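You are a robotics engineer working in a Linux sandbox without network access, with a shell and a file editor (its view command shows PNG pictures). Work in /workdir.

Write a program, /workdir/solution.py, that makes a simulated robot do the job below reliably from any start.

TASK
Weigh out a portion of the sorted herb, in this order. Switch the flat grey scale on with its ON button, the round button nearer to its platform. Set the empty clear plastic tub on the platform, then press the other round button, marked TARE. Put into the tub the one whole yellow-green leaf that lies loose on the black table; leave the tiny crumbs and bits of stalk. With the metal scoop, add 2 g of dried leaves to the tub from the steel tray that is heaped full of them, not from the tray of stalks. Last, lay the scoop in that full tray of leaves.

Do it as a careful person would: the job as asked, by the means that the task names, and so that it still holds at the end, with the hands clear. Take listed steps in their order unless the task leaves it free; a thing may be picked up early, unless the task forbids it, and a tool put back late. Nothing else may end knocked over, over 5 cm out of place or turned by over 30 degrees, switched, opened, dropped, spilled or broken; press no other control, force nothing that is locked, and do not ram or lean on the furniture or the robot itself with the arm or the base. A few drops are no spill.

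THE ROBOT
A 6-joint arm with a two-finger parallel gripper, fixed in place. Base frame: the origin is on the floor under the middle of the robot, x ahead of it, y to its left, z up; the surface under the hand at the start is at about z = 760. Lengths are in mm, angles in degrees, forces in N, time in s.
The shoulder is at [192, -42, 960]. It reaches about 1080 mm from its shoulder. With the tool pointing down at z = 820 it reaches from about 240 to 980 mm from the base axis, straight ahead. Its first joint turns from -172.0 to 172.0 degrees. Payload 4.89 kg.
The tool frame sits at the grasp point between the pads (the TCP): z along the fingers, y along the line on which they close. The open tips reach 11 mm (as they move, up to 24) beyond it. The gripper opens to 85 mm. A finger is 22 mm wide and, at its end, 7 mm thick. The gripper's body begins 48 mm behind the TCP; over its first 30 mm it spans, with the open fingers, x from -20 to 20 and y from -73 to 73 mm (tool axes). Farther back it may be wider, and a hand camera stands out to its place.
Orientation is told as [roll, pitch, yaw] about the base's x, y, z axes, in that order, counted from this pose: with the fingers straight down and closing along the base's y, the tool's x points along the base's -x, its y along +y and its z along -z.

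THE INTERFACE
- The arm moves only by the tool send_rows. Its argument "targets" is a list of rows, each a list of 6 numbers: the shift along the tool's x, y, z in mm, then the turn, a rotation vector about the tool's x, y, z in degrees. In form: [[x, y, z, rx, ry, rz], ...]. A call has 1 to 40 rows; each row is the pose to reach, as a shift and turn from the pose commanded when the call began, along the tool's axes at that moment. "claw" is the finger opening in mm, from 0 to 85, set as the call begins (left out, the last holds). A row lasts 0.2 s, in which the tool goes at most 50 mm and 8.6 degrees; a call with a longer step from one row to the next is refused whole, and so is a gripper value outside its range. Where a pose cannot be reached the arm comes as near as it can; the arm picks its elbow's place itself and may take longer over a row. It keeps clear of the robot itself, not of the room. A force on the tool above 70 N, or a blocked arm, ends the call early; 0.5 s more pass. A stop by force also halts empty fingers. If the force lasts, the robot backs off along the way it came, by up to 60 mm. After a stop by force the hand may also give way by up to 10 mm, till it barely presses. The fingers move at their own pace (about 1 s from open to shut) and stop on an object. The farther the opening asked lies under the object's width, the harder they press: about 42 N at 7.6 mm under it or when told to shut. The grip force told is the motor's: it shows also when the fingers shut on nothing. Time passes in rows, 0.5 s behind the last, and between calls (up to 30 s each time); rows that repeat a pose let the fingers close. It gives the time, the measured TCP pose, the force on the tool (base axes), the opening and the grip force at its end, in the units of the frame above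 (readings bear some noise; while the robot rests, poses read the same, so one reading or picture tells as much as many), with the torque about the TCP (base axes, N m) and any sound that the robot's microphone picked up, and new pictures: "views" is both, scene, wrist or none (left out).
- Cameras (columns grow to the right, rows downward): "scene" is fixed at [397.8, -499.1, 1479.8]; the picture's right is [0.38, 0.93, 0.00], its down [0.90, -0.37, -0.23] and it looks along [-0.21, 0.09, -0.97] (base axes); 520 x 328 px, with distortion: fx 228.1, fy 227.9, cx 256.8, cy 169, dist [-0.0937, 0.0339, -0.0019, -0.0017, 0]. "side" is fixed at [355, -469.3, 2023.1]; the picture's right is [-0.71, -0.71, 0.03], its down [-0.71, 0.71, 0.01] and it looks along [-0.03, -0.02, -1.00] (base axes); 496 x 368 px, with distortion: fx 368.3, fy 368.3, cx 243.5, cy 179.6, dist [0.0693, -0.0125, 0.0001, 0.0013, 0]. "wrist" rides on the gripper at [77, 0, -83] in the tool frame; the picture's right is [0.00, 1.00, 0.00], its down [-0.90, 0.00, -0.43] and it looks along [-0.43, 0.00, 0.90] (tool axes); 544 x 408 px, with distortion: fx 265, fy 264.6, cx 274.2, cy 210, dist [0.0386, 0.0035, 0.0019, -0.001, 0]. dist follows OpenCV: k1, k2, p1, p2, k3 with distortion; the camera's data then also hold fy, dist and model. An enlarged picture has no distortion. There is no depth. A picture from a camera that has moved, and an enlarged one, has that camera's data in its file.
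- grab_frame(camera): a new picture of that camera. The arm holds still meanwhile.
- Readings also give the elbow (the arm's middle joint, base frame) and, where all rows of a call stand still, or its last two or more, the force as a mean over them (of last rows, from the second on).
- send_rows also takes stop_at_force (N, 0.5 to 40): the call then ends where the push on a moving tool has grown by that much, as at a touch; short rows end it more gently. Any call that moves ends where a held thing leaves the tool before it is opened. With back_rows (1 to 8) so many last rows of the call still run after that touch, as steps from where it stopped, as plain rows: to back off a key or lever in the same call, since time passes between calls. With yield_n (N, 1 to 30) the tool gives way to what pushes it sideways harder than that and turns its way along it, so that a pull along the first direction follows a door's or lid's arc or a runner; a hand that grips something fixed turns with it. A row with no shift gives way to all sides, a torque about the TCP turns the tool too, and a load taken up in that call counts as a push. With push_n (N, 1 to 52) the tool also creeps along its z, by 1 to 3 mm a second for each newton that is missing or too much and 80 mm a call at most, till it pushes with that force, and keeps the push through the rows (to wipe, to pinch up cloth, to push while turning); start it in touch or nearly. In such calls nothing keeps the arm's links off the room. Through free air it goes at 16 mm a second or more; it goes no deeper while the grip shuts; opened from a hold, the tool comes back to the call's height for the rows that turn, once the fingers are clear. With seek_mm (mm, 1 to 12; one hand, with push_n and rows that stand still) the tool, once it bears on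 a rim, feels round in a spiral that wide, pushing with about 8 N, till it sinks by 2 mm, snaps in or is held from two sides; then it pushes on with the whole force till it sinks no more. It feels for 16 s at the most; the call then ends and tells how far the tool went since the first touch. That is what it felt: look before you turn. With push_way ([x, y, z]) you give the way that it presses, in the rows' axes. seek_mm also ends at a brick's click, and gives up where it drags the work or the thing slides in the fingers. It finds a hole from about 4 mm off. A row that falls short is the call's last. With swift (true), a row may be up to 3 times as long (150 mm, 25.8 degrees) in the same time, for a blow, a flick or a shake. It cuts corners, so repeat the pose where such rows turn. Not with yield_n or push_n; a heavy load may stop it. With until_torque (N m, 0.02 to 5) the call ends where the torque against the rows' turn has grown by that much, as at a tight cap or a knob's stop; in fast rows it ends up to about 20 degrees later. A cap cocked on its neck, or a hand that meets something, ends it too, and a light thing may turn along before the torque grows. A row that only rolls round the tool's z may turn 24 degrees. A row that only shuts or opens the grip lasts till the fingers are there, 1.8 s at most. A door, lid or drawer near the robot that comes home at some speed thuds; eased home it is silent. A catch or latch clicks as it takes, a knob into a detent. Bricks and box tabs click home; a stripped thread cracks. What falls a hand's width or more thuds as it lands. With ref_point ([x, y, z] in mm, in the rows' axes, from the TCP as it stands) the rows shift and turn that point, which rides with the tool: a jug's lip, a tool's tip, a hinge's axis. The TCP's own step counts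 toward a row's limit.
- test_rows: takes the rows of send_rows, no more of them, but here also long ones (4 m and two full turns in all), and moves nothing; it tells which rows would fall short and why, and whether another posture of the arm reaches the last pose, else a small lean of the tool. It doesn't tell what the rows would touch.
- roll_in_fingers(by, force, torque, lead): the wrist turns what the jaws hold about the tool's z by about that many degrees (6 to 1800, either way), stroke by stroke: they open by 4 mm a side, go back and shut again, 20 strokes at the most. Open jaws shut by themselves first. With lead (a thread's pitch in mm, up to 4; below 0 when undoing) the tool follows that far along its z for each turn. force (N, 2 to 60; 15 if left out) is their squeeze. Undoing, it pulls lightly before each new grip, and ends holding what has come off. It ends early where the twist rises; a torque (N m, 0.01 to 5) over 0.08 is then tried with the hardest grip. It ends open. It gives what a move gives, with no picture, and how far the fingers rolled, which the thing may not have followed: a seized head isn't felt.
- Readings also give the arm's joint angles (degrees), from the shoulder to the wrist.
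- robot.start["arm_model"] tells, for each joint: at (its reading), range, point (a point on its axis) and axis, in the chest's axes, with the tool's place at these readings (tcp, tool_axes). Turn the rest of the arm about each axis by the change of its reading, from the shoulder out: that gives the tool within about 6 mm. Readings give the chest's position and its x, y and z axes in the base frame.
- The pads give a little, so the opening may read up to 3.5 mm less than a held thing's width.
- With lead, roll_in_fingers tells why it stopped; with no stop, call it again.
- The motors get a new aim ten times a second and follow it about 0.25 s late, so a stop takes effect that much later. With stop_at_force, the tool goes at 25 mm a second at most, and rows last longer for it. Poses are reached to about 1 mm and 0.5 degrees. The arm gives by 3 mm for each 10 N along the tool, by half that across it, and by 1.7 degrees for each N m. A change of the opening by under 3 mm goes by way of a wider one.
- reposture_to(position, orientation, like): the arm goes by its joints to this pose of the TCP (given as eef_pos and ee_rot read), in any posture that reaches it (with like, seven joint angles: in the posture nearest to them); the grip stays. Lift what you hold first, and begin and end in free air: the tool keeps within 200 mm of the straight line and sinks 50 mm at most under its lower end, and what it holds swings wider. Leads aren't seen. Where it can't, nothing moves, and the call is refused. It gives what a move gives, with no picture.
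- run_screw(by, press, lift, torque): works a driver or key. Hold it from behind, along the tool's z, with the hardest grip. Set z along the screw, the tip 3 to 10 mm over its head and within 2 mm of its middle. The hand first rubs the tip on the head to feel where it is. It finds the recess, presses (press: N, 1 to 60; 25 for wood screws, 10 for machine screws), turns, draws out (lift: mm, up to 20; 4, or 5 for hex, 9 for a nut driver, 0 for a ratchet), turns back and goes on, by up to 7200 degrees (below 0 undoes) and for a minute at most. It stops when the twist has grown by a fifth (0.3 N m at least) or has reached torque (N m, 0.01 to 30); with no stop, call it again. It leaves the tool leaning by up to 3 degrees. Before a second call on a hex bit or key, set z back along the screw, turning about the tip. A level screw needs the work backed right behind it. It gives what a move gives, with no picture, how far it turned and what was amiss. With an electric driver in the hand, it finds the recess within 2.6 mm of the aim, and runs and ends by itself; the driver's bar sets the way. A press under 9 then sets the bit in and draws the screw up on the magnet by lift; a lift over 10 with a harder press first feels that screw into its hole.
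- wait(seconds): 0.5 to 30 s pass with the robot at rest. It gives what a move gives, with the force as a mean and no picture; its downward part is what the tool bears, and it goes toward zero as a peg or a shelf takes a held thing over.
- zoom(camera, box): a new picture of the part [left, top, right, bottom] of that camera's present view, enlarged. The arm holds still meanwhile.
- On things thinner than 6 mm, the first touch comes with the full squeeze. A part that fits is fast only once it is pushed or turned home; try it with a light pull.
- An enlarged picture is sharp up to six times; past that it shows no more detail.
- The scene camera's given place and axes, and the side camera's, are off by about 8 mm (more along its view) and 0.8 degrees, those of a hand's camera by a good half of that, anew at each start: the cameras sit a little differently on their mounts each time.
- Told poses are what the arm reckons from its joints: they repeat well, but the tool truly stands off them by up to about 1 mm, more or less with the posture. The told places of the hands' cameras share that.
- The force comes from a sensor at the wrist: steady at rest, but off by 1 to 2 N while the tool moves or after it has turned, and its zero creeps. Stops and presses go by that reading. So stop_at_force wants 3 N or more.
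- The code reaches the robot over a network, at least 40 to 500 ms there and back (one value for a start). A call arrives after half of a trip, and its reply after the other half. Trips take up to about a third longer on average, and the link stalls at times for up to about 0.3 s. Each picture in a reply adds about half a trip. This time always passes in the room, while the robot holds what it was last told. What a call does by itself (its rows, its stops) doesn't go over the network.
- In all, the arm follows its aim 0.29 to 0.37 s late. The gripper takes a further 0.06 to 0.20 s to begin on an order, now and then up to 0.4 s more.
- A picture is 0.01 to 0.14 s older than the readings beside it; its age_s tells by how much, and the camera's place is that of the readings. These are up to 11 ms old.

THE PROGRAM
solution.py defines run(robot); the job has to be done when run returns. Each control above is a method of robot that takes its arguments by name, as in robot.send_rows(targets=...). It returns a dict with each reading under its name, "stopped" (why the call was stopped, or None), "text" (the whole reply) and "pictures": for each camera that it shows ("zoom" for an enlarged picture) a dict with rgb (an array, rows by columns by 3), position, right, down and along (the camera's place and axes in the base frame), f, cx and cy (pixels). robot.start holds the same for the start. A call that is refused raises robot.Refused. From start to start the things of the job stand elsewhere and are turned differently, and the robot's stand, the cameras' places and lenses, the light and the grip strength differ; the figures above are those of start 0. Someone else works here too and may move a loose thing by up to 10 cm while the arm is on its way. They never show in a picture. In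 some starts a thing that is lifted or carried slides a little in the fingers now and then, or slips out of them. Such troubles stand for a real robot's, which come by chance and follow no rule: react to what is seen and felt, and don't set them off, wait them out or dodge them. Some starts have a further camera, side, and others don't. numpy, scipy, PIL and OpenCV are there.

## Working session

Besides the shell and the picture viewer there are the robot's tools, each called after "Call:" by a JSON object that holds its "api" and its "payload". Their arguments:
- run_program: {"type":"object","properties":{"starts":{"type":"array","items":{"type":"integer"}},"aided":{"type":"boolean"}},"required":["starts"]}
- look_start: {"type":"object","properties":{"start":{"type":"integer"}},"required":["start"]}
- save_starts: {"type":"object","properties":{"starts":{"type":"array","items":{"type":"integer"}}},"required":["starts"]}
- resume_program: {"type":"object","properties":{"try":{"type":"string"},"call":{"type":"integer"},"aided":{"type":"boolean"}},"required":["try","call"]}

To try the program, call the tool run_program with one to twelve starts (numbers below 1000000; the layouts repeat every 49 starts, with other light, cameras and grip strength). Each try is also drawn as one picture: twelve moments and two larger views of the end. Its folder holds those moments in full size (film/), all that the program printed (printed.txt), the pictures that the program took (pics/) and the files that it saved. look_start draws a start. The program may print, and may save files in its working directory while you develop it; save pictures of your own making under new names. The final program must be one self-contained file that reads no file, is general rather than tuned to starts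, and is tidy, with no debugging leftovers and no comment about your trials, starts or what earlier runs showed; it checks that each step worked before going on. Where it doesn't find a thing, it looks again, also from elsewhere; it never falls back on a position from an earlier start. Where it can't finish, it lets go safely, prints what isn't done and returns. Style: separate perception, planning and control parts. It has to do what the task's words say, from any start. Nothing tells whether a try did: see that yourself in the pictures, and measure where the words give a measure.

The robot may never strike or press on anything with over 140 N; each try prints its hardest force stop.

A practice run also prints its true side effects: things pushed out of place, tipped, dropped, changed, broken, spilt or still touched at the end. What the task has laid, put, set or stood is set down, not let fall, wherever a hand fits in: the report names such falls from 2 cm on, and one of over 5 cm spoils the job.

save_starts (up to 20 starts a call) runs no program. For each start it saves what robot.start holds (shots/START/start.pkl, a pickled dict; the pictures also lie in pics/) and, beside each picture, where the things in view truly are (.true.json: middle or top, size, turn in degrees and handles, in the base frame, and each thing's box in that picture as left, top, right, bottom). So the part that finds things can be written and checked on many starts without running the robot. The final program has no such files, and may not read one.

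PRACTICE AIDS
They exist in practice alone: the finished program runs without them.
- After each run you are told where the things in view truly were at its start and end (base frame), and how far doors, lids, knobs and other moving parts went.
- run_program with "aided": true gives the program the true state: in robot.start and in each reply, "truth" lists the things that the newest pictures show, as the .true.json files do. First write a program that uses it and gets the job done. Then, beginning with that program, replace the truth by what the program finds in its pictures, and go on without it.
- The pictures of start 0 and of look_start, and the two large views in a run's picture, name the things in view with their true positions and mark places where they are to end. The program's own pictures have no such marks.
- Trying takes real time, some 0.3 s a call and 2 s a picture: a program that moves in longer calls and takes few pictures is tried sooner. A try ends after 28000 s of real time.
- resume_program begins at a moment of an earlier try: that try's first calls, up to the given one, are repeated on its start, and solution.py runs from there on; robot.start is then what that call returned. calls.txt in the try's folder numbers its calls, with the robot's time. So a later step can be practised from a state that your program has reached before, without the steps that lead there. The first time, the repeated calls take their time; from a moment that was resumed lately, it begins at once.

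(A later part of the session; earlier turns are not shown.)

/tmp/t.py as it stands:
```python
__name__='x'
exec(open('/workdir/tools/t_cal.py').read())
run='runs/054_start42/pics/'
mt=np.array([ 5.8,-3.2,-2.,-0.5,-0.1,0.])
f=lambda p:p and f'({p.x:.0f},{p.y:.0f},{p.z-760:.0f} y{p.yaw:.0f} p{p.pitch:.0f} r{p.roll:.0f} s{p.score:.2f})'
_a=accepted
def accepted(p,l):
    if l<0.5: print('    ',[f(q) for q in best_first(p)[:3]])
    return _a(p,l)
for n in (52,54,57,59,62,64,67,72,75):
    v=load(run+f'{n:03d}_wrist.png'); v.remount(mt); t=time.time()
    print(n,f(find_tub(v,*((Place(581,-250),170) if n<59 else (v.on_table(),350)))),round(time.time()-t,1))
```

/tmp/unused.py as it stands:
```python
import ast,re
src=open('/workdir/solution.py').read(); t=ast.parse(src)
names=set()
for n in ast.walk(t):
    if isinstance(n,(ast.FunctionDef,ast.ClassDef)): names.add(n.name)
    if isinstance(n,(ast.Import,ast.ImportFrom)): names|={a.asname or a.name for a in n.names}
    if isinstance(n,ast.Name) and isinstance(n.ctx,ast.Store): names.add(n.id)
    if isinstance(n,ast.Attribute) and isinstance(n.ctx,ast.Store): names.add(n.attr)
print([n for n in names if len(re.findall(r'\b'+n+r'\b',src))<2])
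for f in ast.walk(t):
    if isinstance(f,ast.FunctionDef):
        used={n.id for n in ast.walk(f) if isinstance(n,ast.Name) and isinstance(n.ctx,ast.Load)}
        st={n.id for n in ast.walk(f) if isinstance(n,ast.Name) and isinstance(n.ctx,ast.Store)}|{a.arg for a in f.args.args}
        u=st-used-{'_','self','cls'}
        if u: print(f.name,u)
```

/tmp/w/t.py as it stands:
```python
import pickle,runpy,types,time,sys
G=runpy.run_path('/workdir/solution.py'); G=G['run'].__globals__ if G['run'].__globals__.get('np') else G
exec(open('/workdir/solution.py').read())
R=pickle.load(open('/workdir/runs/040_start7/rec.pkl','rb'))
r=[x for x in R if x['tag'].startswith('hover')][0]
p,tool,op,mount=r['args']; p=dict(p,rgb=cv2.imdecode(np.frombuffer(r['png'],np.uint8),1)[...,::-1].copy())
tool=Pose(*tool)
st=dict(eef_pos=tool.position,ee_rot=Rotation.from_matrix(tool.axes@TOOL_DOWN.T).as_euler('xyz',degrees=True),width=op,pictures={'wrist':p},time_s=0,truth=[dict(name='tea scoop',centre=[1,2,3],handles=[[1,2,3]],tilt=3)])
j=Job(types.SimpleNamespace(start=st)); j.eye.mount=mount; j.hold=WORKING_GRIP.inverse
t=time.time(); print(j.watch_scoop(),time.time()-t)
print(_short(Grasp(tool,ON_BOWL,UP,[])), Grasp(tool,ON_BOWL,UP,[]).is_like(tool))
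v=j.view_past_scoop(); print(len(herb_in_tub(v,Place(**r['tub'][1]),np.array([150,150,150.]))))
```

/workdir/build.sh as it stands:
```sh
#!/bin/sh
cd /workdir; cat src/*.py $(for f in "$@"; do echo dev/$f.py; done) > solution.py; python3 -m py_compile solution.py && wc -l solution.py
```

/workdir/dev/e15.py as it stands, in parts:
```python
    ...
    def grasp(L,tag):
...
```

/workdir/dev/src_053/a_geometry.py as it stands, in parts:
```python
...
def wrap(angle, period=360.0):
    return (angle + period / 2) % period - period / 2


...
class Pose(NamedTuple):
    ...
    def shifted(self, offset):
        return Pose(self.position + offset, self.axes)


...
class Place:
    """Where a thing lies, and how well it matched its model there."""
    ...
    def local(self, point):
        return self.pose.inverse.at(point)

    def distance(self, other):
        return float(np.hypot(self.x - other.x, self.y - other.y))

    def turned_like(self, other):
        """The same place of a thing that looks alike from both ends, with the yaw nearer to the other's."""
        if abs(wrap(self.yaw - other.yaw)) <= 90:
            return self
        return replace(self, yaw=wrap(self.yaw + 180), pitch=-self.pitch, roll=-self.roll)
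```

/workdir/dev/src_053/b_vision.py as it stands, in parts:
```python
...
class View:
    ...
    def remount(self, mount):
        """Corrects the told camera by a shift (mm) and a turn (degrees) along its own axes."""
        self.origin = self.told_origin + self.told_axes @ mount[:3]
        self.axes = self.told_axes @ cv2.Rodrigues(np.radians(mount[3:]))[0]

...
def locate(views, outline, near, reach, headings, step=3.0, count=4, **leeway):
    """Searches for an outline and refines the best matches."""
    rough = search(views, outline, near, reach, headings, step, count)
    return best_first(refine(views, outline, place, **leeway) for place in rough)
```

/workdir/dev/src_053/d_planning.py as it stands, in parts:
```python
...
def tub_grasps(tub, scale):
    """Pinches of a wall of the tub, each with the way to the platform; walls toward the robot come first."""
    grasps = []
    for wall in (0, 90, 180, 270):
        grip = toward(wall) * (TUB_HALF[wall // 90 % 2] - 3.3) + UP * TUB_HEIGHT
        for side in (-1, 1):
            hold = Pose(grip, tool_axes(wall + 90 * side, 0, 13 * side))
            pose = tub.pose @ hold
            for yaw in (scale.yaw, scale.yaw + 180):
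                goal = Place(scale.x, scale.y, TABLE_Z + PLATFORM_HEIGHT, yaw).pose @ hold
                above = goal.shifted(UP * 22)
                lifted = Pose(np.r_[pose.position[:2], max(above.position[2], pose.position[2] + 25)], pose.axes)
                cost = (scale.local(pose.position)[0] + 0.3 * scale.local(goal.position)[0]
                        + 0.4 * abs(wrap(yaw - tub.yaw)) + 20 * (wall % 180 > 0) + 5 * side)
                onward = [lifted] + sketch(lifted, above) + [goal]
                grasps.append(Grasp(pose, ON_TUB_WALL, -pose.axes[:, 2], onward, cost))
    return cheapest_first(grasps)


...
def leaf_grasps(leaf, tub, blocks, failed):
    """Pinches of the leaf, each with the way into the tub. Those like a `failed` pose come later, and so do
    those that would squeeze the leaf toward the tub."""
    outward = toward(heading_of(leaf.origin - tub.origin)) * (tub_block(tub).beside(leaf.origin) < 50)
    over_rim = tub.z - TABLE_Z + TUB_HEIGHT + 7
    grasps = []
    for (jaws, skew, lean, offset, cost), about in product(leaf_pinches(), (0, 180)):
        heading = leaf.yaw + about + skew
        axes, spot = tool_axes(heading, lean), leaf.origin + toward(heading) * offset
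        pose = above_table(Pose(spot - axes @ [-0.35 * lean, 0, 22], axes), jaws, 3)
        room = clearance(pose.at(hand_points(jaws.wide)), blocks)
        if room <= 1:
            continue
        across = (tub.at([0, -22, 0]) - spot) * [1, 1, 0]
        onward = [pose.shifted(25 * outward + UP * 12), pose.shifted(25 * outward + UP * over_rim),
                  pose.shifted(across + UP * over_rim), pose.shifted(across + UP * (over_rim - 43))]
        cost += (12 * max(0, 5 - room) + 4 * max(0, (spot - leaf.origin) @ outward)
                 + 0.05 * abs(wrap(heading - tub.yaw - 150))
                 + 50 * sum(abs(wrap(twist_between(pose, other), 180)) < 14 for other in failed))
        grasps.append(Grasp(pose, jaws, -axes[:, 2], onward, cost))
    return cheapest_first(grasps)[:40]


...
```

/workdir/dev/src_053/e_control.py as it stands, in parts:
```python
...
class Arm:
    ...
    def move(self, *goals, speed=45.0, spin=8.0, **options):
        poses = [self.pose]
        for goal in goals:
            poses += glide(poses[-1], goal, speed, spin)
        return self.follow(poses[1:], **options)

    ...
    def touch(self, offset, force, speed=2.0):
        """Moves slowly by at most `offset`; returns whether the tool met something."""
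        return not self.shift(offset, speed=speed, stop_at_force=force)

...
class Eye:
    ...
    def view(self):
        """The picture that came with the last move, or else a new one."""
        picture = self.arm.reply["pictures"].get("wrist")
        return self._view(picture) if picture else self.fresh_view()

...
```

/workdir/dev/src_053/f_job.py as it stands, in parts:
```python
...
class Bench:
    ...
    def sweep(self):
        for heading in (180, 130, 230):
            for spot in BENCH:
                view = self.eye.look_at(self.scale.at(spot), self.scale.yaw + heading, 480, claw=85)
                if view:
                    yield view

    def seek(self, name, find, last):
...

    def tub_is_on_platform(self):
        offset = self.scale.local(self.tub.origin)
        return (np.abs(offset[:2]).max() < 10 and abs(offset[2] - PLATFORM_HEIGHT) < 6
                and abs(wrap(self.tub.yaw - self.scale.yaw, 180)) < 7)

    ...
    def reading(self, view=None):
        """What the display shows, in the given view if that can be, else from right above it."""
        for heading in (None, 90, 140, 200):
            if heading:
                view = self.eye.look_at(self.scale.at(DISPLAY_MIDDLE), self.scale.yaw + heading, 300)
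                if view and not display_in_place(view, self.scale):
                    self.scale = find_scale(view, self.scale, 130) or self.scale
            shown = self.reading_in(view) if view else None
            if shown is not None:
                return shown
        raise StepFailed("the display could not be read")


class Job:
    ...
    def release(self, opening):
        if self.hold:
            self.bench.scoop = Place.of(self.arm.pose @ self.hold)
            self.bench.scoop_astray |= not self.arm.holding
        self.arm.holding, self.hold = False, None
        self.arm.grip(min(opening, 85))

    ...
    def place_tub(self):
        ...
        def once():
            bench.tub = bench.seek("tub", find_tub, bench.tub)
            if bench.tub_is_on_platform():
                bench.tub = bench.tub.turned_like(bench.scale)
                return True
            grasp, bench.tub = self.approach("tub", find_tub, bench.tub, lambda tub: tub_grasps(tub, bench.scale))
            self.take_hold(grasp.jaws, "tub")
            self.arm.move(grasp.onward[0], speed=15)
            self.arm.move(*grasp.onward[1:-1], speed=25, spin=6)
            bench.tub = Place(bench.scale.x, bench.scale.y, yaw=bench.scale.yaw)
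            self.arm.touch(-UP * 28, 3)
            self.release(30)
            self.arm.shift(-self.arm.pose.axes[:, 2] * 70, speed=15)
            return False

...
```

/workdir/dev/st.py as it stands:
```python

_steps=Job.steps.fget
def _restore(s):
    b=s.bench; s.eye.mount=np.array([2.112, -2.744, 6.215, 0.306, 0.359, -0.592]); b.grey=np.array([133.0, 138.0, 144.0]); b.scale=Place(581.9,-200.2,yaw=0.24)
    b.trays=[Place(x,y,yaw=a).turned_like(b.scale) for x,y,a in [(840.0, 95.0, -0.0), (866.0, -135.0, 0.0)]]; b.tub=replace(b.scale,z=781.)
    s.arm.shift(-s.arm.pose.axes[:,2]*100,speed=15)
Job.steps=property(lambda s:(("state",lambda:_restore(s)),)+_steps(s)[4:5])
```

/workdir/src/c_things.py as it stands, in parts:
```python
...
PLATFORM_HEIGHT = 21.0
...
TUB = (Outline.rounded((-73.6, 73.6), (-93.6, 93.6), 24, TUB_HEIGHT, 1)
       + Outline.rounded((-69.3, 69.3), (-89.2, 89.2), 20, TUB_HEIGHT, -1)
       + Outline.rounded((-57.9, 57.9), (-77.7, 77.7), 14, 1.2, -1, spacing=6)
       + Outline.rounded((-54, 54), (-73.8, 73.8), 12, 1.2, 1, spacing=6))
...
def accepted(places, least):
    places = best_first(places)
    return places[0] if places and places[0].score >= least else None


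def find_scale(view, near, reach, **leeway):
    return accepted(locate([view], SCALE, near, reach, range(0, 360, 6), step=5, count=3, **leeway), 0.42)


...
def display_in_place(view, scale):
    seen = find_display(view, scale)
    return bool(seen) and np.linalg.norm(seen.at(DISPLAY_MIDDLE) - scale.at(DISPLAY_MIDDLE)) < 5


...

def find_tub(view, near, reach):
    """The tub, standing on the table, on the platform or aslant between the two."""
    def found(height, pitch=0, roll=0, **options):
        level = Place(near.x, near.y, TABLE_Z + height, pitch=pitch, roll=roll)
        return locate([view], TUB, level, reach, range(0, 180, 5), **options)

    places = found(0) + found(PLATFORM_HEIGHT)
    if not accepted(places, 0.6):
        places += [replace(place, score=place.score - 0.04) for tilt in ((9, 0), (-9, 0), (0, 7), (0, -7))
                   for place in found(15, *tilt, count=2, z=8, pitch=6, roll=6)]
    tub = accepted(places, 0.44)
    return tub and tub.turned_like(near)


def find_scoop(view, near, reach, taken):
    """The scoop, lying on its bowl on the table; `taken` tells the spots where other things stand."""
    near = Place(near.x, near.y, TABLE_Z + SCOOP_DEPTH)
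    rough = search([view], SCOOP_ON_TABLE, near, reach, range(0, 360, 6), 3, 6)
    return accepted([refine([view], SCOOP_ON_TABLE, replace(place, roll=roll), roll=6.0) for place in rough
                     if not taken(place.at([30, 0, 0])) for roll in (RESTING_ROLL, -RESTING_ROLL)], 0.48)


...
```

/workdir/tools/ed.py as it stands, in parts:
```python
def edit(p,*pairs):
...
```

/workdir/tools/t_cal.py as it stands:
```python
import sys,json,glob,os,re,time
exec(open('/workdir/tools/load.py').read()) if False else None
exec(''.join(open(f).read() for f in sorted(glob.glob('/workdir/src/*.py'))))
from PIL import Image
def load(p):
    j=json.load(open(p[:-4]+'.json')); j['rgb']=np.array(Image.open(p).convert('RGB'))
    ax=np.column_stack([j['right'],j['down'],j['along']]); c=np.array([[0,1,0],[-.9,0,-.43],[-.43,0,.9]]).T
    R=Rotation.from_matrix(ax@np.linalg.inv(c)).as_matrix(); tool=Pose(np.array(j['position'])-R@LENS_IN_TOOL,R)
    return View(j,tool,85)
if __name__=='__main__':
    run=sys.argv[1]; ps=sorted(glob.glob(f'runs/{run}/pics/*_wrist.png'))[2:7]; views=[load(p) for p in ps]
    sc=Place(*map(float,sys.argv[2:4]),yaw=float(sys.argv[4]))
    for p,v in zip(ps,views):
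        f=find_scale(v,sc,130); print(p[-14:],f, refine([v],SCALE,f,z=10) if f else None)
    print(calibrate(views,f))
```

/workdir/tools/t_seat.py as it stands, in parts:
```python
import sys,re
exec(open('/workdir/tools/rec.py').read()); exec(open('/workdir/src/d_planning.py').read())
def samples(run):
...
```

Call:
{"api": "resume_program", "payload": {"try": "054_start43", "call": 122}}

```text
start 43: the program ran to its end; ended at 215 s after 0 calls; force stops 1, the hardest at 70 N; side effects: none; picture: runs/056_start43/film.png
truly, at the start (base frame, mm): weighing tub middle [-15.0, -793.0, 782.0], turned 30.0 degrees; scale platform top [305.0, -658.0, 781.0], turned -135.0 degrees; stemmed leaf middle [363.0, -383.0, 763.0], turned -124.0 degrees; tea scoop middle [491.0, -254.0, 777.0], turned -42.0 degrees; herb tray middle [697.0, -634.0, 782.0], turned -135.0 degrees; herb tray top [697.0, -634.0, 763.0], turned -135.0 degrees; leaf jar middle [834.0, -422.0, 886.0], turned -123.0 degrees
truly, at the end (base frame, mm): weighing tub middle [308.0, -660.0, 803.0], turned -45.0 degrees; scale platform top [305.0, -658.0, 781.0], turned -135.0 degrees; stemmed leaf middle [348.0, -367.0, 763.0], turned -130.0 degrees; tea scoop middle [491.0, -254.0, 777.0], turned -42.0 degrees; herb tray middle [697.0, -634.0, 782.0], turned -135.0 degrees; herb tray top [697.0, -634.0, 763.0], turned -135.0 degrees; kitchen scale middle [283.0, -636.0, 770.0], turned -135.0 degrees
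truly, parts that move: syrup pump slides from 0 (shut) to 13 (open) mm: -0 at the start, -0 to -0 on the way, -0 at the end
stopped in row 2: the held thing left the tool; the commanded pose is now the measured one [336.8, -398.9, 784.1] [0.5, -0.4, 2.2] 20.5
```

```bash
cd /workdir && cat > /tmp/e1.py <<'EOF'
exec(open('/workdir/tools/ed.py').read())
edit('c_things.py',(("def find_tub(","def find_scoop("),'''def find_tub(view, near, reach):
    """The tub, standing on the table, on the platform or aslant between the two."""
    def found(height, tilt=(0, 0), **options):
        level = Place(near.x, near.y, TABLE_Z + height, 0, *tilt)
        return locate([view], TUB, level, reach, range(0, 180, 5), **options)

    places = found(0) + found(PLATFORM_HEIGHT)
    if not accepted(places, 0.6):
        places += [replace(place, score=place.score - 0.04) for tilt in ((9, 0), (-9, 0), (0, 7), (0, -7))
                   for place in found(15, tilt, count=2, z=8, pitch=6, roll=6)]
    tub = accepted(places, 0.44)
    return tub and tub.turned_like(near)


'''))
EOF
python3 /tmp/e1.py; python3 /tmp/t.py;  cat > solution.py <<'EOF'
def run(robot):
    s = robot.start
    print(s["text"][:900])
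EOF
```

```text
     ['(583,-246,17 y-1 p-3 r11 s0.52)', '(583,-246,17 y-1 p-3 r11 s0.52)', '(584,-247,13 y-1 p-2 r7 s0.44)']
52 (583,-246,17 y-1 p-3 r11 s0.52) 0.9
     ['(583,-247,17 y-1 p-3 r11 s0.53)', '(583,-247,17 y-1 p-3 r11 s0.53)', '(584,-247,13 y-1 p-2 r7 s0.44)']
54 (583,-247,17 y-1 p-3 r11 s0.53) 0.9
     ['(581,-248,15 y-0 p-1 r8 s0.43)', '(561,-230,25 y90 p-8 r0 s0.37)', '(561,-234,21 y91 p0 r0 s0.33)']
57 None 0.9
     ['(588,-252,15 y-3 p-12 r6 s0.44)', '(577,-256,25 y-1 p2 r6 s0.42)', '(583,-246,18 y-1 p-4 r5 s0.41)']
59 (588,-252,15 y-3 p-12 r6 s0.44) 2.2
     ['(582,-246,18 y-0 p-3 r11 s0.54)', '(586,-250,13 y-2 p-8 r8 s0.40)', '(575,-251,14 y0 p6 r7 s0.35)']
62 (582,-246,18 y-0 p-3 r11 s0.54) 2.1
     ['(583,-246,17 y-1 p-3 r11 s0.52)', '(583,-246,17 y-1 p-3 r11 s0.52)', '(584,-247,13 y-1 p-2 r7 s0.44)']
64 (583,-246,17 y-1 p-3 r11 s0.52) 2.2
     ['(583,-247,17 y-1 p-3 r11 s0.53)', '(583,-247,17 y-1 p-3 r11 s0.53)', '(584,-248,13 y-1 p-2 r6 s0.44)']
67 (583,-247,17 y-1 p-3 r11 s0.53) 2.3
     ['(754,59,0 y-1 p0 r0 s0.31)', '(774,85,0 y90 p0 r0 s0.29)', '(743,65,25 y4 p-1 r12 s0.29)']
72 None 2.3
     ['(265,-648,0 y0 p0 r0 s0.24)', '(266,-686,0 y-0 p0 r0 s0.22)', '(250,-967,14 y90 p3 r-9 s0.22)']
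75 None 2.2
```

Call:
{"api": "resume_program", "payload": {"try": "054_start43", "call": 87}}

```text
start 43: the program ran to its end; ended at 146 s after 0 calls; force stops 0; side effects: none; picture: runs/057_start43/film.png
truly, at the start (base frame, mm): weighing tub middle [-15.0, -793.0, 782.0], turned 30.0 degrees; scale platform top [305.0, -658.0, 781.0], turned -135.0 degrees; stemmed leaf middle [363.0, -383.0, 763.0], turned -124.0 degrees; tea scoop middle [491.0, -254.0, 777.0], turned -42.0 degrees; herb tray middle [697.0, -634.0, 782.0], turned -135.0 degrees; herb tray top [697.0, -634.0, 763.0], turned -135.0 degrees; leaf jar middle [834.0, -422.0, 886.0], turned -123.0 degrees
truly, at the end (base frame, mm): weighing tub middle [308.0, -660.0, 803.0], turned -45.0 degrees; scale platform top [305.0, -658.0, 781.0], turned -135.0 degrees; stemmed leaf middle [325.0, -394.0, 763.0], turned -16.0 degrees; tea scoop middle [491.0, -254.0, 777.0], turned -42.0 degrees; herb tray middle [697.0, -634.0, 782.0], turned -135.0 degrees; herb tray top [697.0, -634.0, 763.0], turned -135.0 degrees; leaf crumb middle [525.0, -539.0, 761.0], turned 25.0 degrees; leaf crumb middle [482.0, -609.0, 761.0], turned -85.0 degrees; kitchen scale middle [283.0, -636.0, 770.0], turned -135.0 degrees; stalk end middle [425.0, -639.0, 761.0], turned 15.0 degrees
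truly, parts that move: syrup pump slides from 0 (shut) to 13 (open) mm: -0 at the start, -0 to -0 on the way, -0 at the end
time_s: 145.6
eef_pos: [360.9, -387.0, 859.6]
ee_rot: [0.2, -0.1, -122.8]
wrist_force: [-0.3, 0.4, -0.7]
moment: [-0.06, -0.04, -0.02]
width: 20.5
gripper_force: 0.0
joint angles: [-68.0, 12.3, 0.0, 122.1, 134.5, 89.9, 54.8]
elbow: [100.2, -81.1, 1374.9]
joints allow a turn about the tool's z of: [120.0, -230.0]
chest position: [-0.0, 0.0, 959.9]
chest axes: [[1.0, 0.0, 0.0], [0.0, 1.0, 0.0], [0.0, 0.0, 1.0]]
stopped in row 6: the held thing left the tool; the commanded pose is now the measured one
```

```bash
cd /workdir && cat > /tmp/e1.py <<'EOF'
exec(open('/workdir/tools/ed.py').read())
edit('d_planning.py',
('''    """Pinches of a wall of the tub, each with the way to the platform; walls toward the robot come first."""''',
 '''    """Pinches of a wall of the tub, each with the way to the platform; walls toward the robot come first.

    The way is so high that a tub which tilts in the fingers still clears the scale.
    """'''),
("above = goal.shifted(UP * 22)","above = goal.shifted(UP * (60 if tub.distance(scale) > 40 else 40))"),
("over_rim = tub.z - TABLE_Z + TUB_HEIGHT + 7","over_rim, over_floor = tub.z - TABLE_Z + TUB_HEIGHT + 3, tub.z - TABLE_Z + 9"),
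("pose.shifted(across + UP * (over_rim - 43))","pose.shifted(across + UP * over_floor)"))
edit('f_job.py',
('''    def tub_is_on_platform(self):''','''    def follow_scale(self, view):
        if not display_in_place(view, self.scale):
            self.scale = find_scale(view, self.scale, 130) or self.scale

    def tub_is_on_platform(self):'''),
('''                if view and not display_in_place(view, self.scale):
                    self.scale = find_scale(view, self.scale, 130) or self.scale
''','''                if view:
                    self.follow_scale(view)
'''),
('''            if bench.tub_is_on_platform():
''','''            if bench.tub.distance(bench.scale) < 120:
                bench.follow_scale(self.eye.view())
            if bench.tub_is_on_platform():
'''),
('''            self.arm.touch(-UP * 28, 3)
            self.release(30)
''','''            if self.arm.move(grasp.onward[-1].shifted(UP * 16), speed=5, stop_at_force=3):
                self.arm.touch(-UP * 22, 3)
            self.release(30)
'''))
EOF
python3 /tmp/e1.py; cat tools/mkstate2.py; grep -l "slipped" runs/0[345]*/log.txt | while read f; do awk '/> (place_tub|add_leaf|add_herb|tare|lay_scoop)/{s=$NF} /close_in (tub|leaf|scoop)/{c=$NF} /^MISHAP what/{print c}' $f; done | sort | uniq -c; sed -n 36,41p runs/054_start42/calls.txt
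```

```text
__name__='x'
exec(open('/workdir/tools/t_cal.py').read())
run='runs/'+sys.argv[1]; L=open(f'{run}/log.txt').read(); m=re.findall(r' p(\d+)   calibrate = \[(\[.*?\]),P\((-?\d+),(-?\d+),0 y(-?\d+).*',L)[-1]
n=int(m[0]); ps=sorted(glob.glob(f'{run}/pics/*_wrist.png'))[n-4:n+1]; V=[load(p) for p in ps]; sc=Place(float(m[2]),float(m[3]),yaw=float(m[4]))
mount,sc=calibrate(V,[find_scale(v,sc,130,z=10) for v in V]); grey=platform_colour(V,sc)
tr=re.findall(r'P\((-?\d+),(-?\d+),0 y(-?\d+)',re.search('find_trays = .*',L)[0])
open('/workdir/dev/st.py','w').write(f'''
_steps=Job.steps.fget
def _restore(s):
    b=s.bench; s.eye.mount=np.array({mount.round(3).tolist()}); b.grey=np.array({grey.tolist()}); b.scale=Place({sc.x:.1f},{sc.y:.1f},yaw={sc.yaw:.2f})
    b.trays=[Place(x,y,yaw=a).turned_like(b.scale) for x,y,a in {[tuple(map(float,t)) for t in tr]}]; b.tub=replace(b.scale,z=781.)
    {sys.argv[4] if len(sys.argv)>4 else 'pass'}
Job.steps=property(lambda s:(("state",lambda:_restore(s)),)+_steps(s)[{sys.argv[2]}:{sys.argv[3]}])
''')
     15 leaf
     44 scoop
      1 tub
36 66.0 s send_rows
37 69.5 s send_rows
38 71.2 s send_rows
39 73.2 s send_rows
40 73.5 s test_rows
41 75.4 s send_rows
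```

```bash
cd /workdir && python3 tools/mkstate2.py 055_start42 2 5 && cat > dev/x12.py <<'EOF'


_run=run
def run(robot): _run(Spy(robot))
EOF
./build.sh aid2 x12 st
```

```text
2038 solution.py
```

Call:
{"api": "resume_program", "payload": {"try": "054_start42", "call": 39, "aided": true}}

```text
start 42: the program ran to its end; ended at 212 s after 69 calls; force stops 0; side effects: scale was pushed out of place; picture: runs/058_start42/film.png
truly, at the start (base frame, mm): scale power button middle [484.0, -265.0, 777.0], slid to -0.0 (shut 0.0, open 2.0); weighing tub middle [440.0, -584.0, 782.0], turned 109.0 degrees; scale platform top [581.0, -250.0, 781.0], turned -90.0 degrees; scale tare button middle [462.0, -265.0, 777.0], slid to -0.0 (shut 0.0, open 2.0); stemmed leaf middle [572.0, 183.0, 763.0], turned -22.0 degrees; tea scoop middle [401.0, 33.0, 777.0], turned -128.0 degrees; herb tray middle [841.0, 44.0, 782.0], turned -90.0 degrees; herb tray top [841.0, 44.0, 763.0], turned -90.0 degrees; kitchen scale middle [550.0, -250.0, 770.0], turned -90.0 degrees; small screw lid middle [660.0, -590.0, 767.0], turned -90.0 degrees
truly, at the end (base frame, mm): scale power button middle [500.0, -144.0, 777.0], slid to -0.0 (shut 0.0, open 2.0); weighing tub middle [598.0, -152.0, 803.0], turned 167.0 degrees; scale platform top [598.0, -152.0, 781.0], turned -104.0 degrees; scale tare button middle [479.0, -139.0, 777.0], slid to -0.0 (shut 0.0, open 2.0); stemmed leaf middle [593.0, -173.0, 787.0], turned -22.0 degrees; tea scoop middle [401.0, 33.0, 777.0], turned -128.0 degrees; herb tray middle [841.0, 44.0, 782.0], turned -90.0 degrees; herb tray top [841.0, 44.0, 763.0], turned -90.0 degrees; kitchen scale middle [568.0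, -145.0, 770.0], turned -104.0 degrees; stalk tray middle [866.0, -185.0, 782.0], turned -90.0 degrees; small screw lid middle [660.0, -590.0, 767.0], turned -90.0 degrees
truly, parts that move: scale power button slides from 0 (shut) to 2 (open) mm: -0 at the start, -0 to 1.3 on the way, -0 at the end; scale tare button slides from 0 (shut) to 2 (open) mm: -0 at the start, -0 to 1.3 on the way, -0 at the end; syrup pump slides from 0 (shut) to 13 (open) mm: -0 at the start, -0 to -0 on the way, -0 at the end
Done: the leaf and 2 g of dried leaves are in the tub, and the scoop lies in the tray.
```

```bash
cd /workdir && grep -v "  no:" runs/058_start42/log.txt | cut -c1-150 | sed 's/the force on the tool changed by as much as was asked/F/' | head -48
```

```text
0s #0 > place_tub
0s #0 > seek tub
75s #2 p1   find_tub = P(583,-247,17 y-1 p-3 r11 s0.52)
75s #2 p1   seek = P(583,-247,17 y-1 p-3 r11 s0.52)
75s #2 > close_in tub
82s #5 p2   find_tub = None
84s #6 > seek tub
88s #8 p3   find_tub = P(583,-247,17 y-0 p-3 r11 s0.53)
88s #8 p3   seek = P(583,-247,17 y-0 p-3 r11 s0.53)
94s #11 p4   find_tub = None
96s #12 > seek tub
100s #14 p5   find_tub = P(583,-246,17 y-1 p-3 r11 s0.53)
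100s #14 p5   seek = P(583,-246,17 y-1 p-3 r11 s0.53)
106s #17 p6   find_tub = None
111s #18 p7   find_tub = None
115s #19 p8   find_tub = None
115s #19 p8   close_in = [Grasp(Pose[510.7, -254.4, 817.2][164.1, -11.0, 90.0] c-82),P(583,-246,17 y-1 p-3 r11 s0.53)]
118s #20 p8   grip = 7.30
   stop: stopped in row 11: F; the commanded po [528.8, -136.5, 825.8] [0.3, -0.3, 0.7]
130s #25 p8   grip = 29.90
132s #26 > seek tub
136s #28 p9   find_tub = P(598,-152,21 y-13 p0 r0 s0.78)
136s #28 p9   seek = P(598,-152,21 y-13 p0 r0 s0.78)
136s #28 > tare
140s #31 p11   read_display = 22
140s #31 > press
143s #33 p12   check_scale = None
145s #34 p13   check_scale = None
   stop: stopped in row 10: F; the commanded po [477.5, -139.2, 801.0] [0.1, 0.0, 1.4]
    ['heard: click']
150s #36 p14   press = view
152s #38 p15   read_display = 0
152s #38 > add_leaf
152s #38 > seek scoop
162s #44 p18   seek = P(389,20,28 y51 p0 r11 s0.65)
162s #44 > seek leaf
166s #46 p19   find_leaf = None
170s #48 p20   find_leaf = P(573,184,0 y-23 p-0 r-0 s0.94)
173s #50 p21   find_leaf = P(574,183,0 y-22 p-0 r-0 s1.00)
173s #50 p21   seek = P(574,183,0 y-22 p-0 r-0 s1.00)
173s #50 > close_in leaf
180s #53 p22   find_leaf = P(573,183,0 y-23 p-0 r-0 s0.99)
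184s #54 p23   find_leaf = P(573,183,0 y-23 p-0 r-0 s1.00)
186s #55 p24   find_leaf = P(574,183,0 y-21 p-0 r-0 s0.95)
186s #55 p24   close_in = [Grasp(Pose[573.8, 182.5, 786.9][180.0, 0.0, 159.0] c1),P(574,183,0 y-21 p-0 r-0 s0.95)]
   stop: stopped in row 4: F; the commanded pos [572.1, 183.2, 781.9] [-0.4, 0.0, 0.2]
192s #58 p24   grip = 25.50
   stop: stopped in row 5: F; the commanded pos [592.8, -173.5, 809.0] [0.5, 0.5, 0.5]
```

```bash
cd /workdir && cat > /tmp/t.py <<'EOF'
__name__='x'
exec(open('/workdir/tools/t_cal.py').read())
from multiprocessing import Pool
def one(run):
    L=open(f'{run}/log.txt').read(); m=re.findall(r' p(\d+)   calibrate = \[(\[.*?\]),P\((-?\d+),(-?\d+),0 y(-?\d+).*',L)[-1]
    mt=np.array(eval(m[1])); sc=Place(float(m[2]),float(m[3]),yaw=float(m[4])); out=[]
    for p in sorted(glob.glob(f'{run}/pics/*_wrist.png'))[12:]:
        j=json.load(open(p[:-4]+'.json')); o=sc.local(j['position'])
        if not (300<o[2]<330 and np.hypot(*o[:2])<45): continue
        v=load(p); v.remount(mt); ok=display_in_place(v,sc); f=find_scale(v,sc,130)
        out.append(('ok' if ok else 'NO')+(f'({f.distance(sc):.0f},{wrap(f.yaw-sc.yaw):.0f},{f.score:.2f})' if f else '(-)'))
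    return run[5:]+' '+' '.join(out[:6])
with Pool(6) as P:
    for s in P.map(one,[r for r in sorted(glob.glob('runs/053_*')+glob.glob('runs/046_*'))]): print(s)
EOF
timeout 200 python3 /tmp/t.py; ls runs | sed 's/.*start//' | sort -n | uniq | tr '\n' ' '; ./build.sh; awk 'length>120{print FILENAME":"FNR": "length}' src/*.py; python3 /tmp/unused.py
```

```text
0 1 2 3 4 5 6 7 9 10 12 13 14 15 17 18 19 21 22 24 26 27 29 31 33 35 36 37 38 39 40 41 42 43 44 45 50 51 53 55 56 57 59 60 61 62 64 65 66 67 68 69 72 73 74 1972 solution.py
['__add__', '__matmul__']
Traceback (most recent call last):
  File "/tmp/t.py", line 14, in <module>
    for s in P.map(one,[r for r in sorted(glob.glob('runs/053_*')+glob.glob('runs/046_*'))]): print(s)
             ~~~~~^^^^^^^^^^^^^^^^^^^^^^^^^^^^^^^^^^^^^^^^^^^^^^^^^^^^^^^^^^^^^^^^^^^^^^^^^^
    return self._map_async(func, iterable, mapstar, chunksize).get()
           ~~~~~~~~~~~~~~~~~~~~~~~~~~~~~~~~~~~~~~~~~~~~~~~~~~~~~~~^^
    raise self._value
    put(task)
    ~~~^^^^^^
    self._send_bytes(_ForkingPickler.dumps(obj))
                     ~~~~~~~~~~~~~~~~~~~~~^^^^^
    cls(buf, protocol).dump(obj)
    ~~~~~~~~~~~~~~~~~~~~~~~^^^^^
_pickle.PicklingError: Can't pickle <function one at 0x7f735f0272e0>: import of module 'x' failed
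```

```bash
cd /workdir && ./build.sh && wc -l solution.py && python3 -c "import ast;ast.parse(open('solution.py').read());print('ok')"
```

```text
1972 solution.py
1972 solution.py
ok
```

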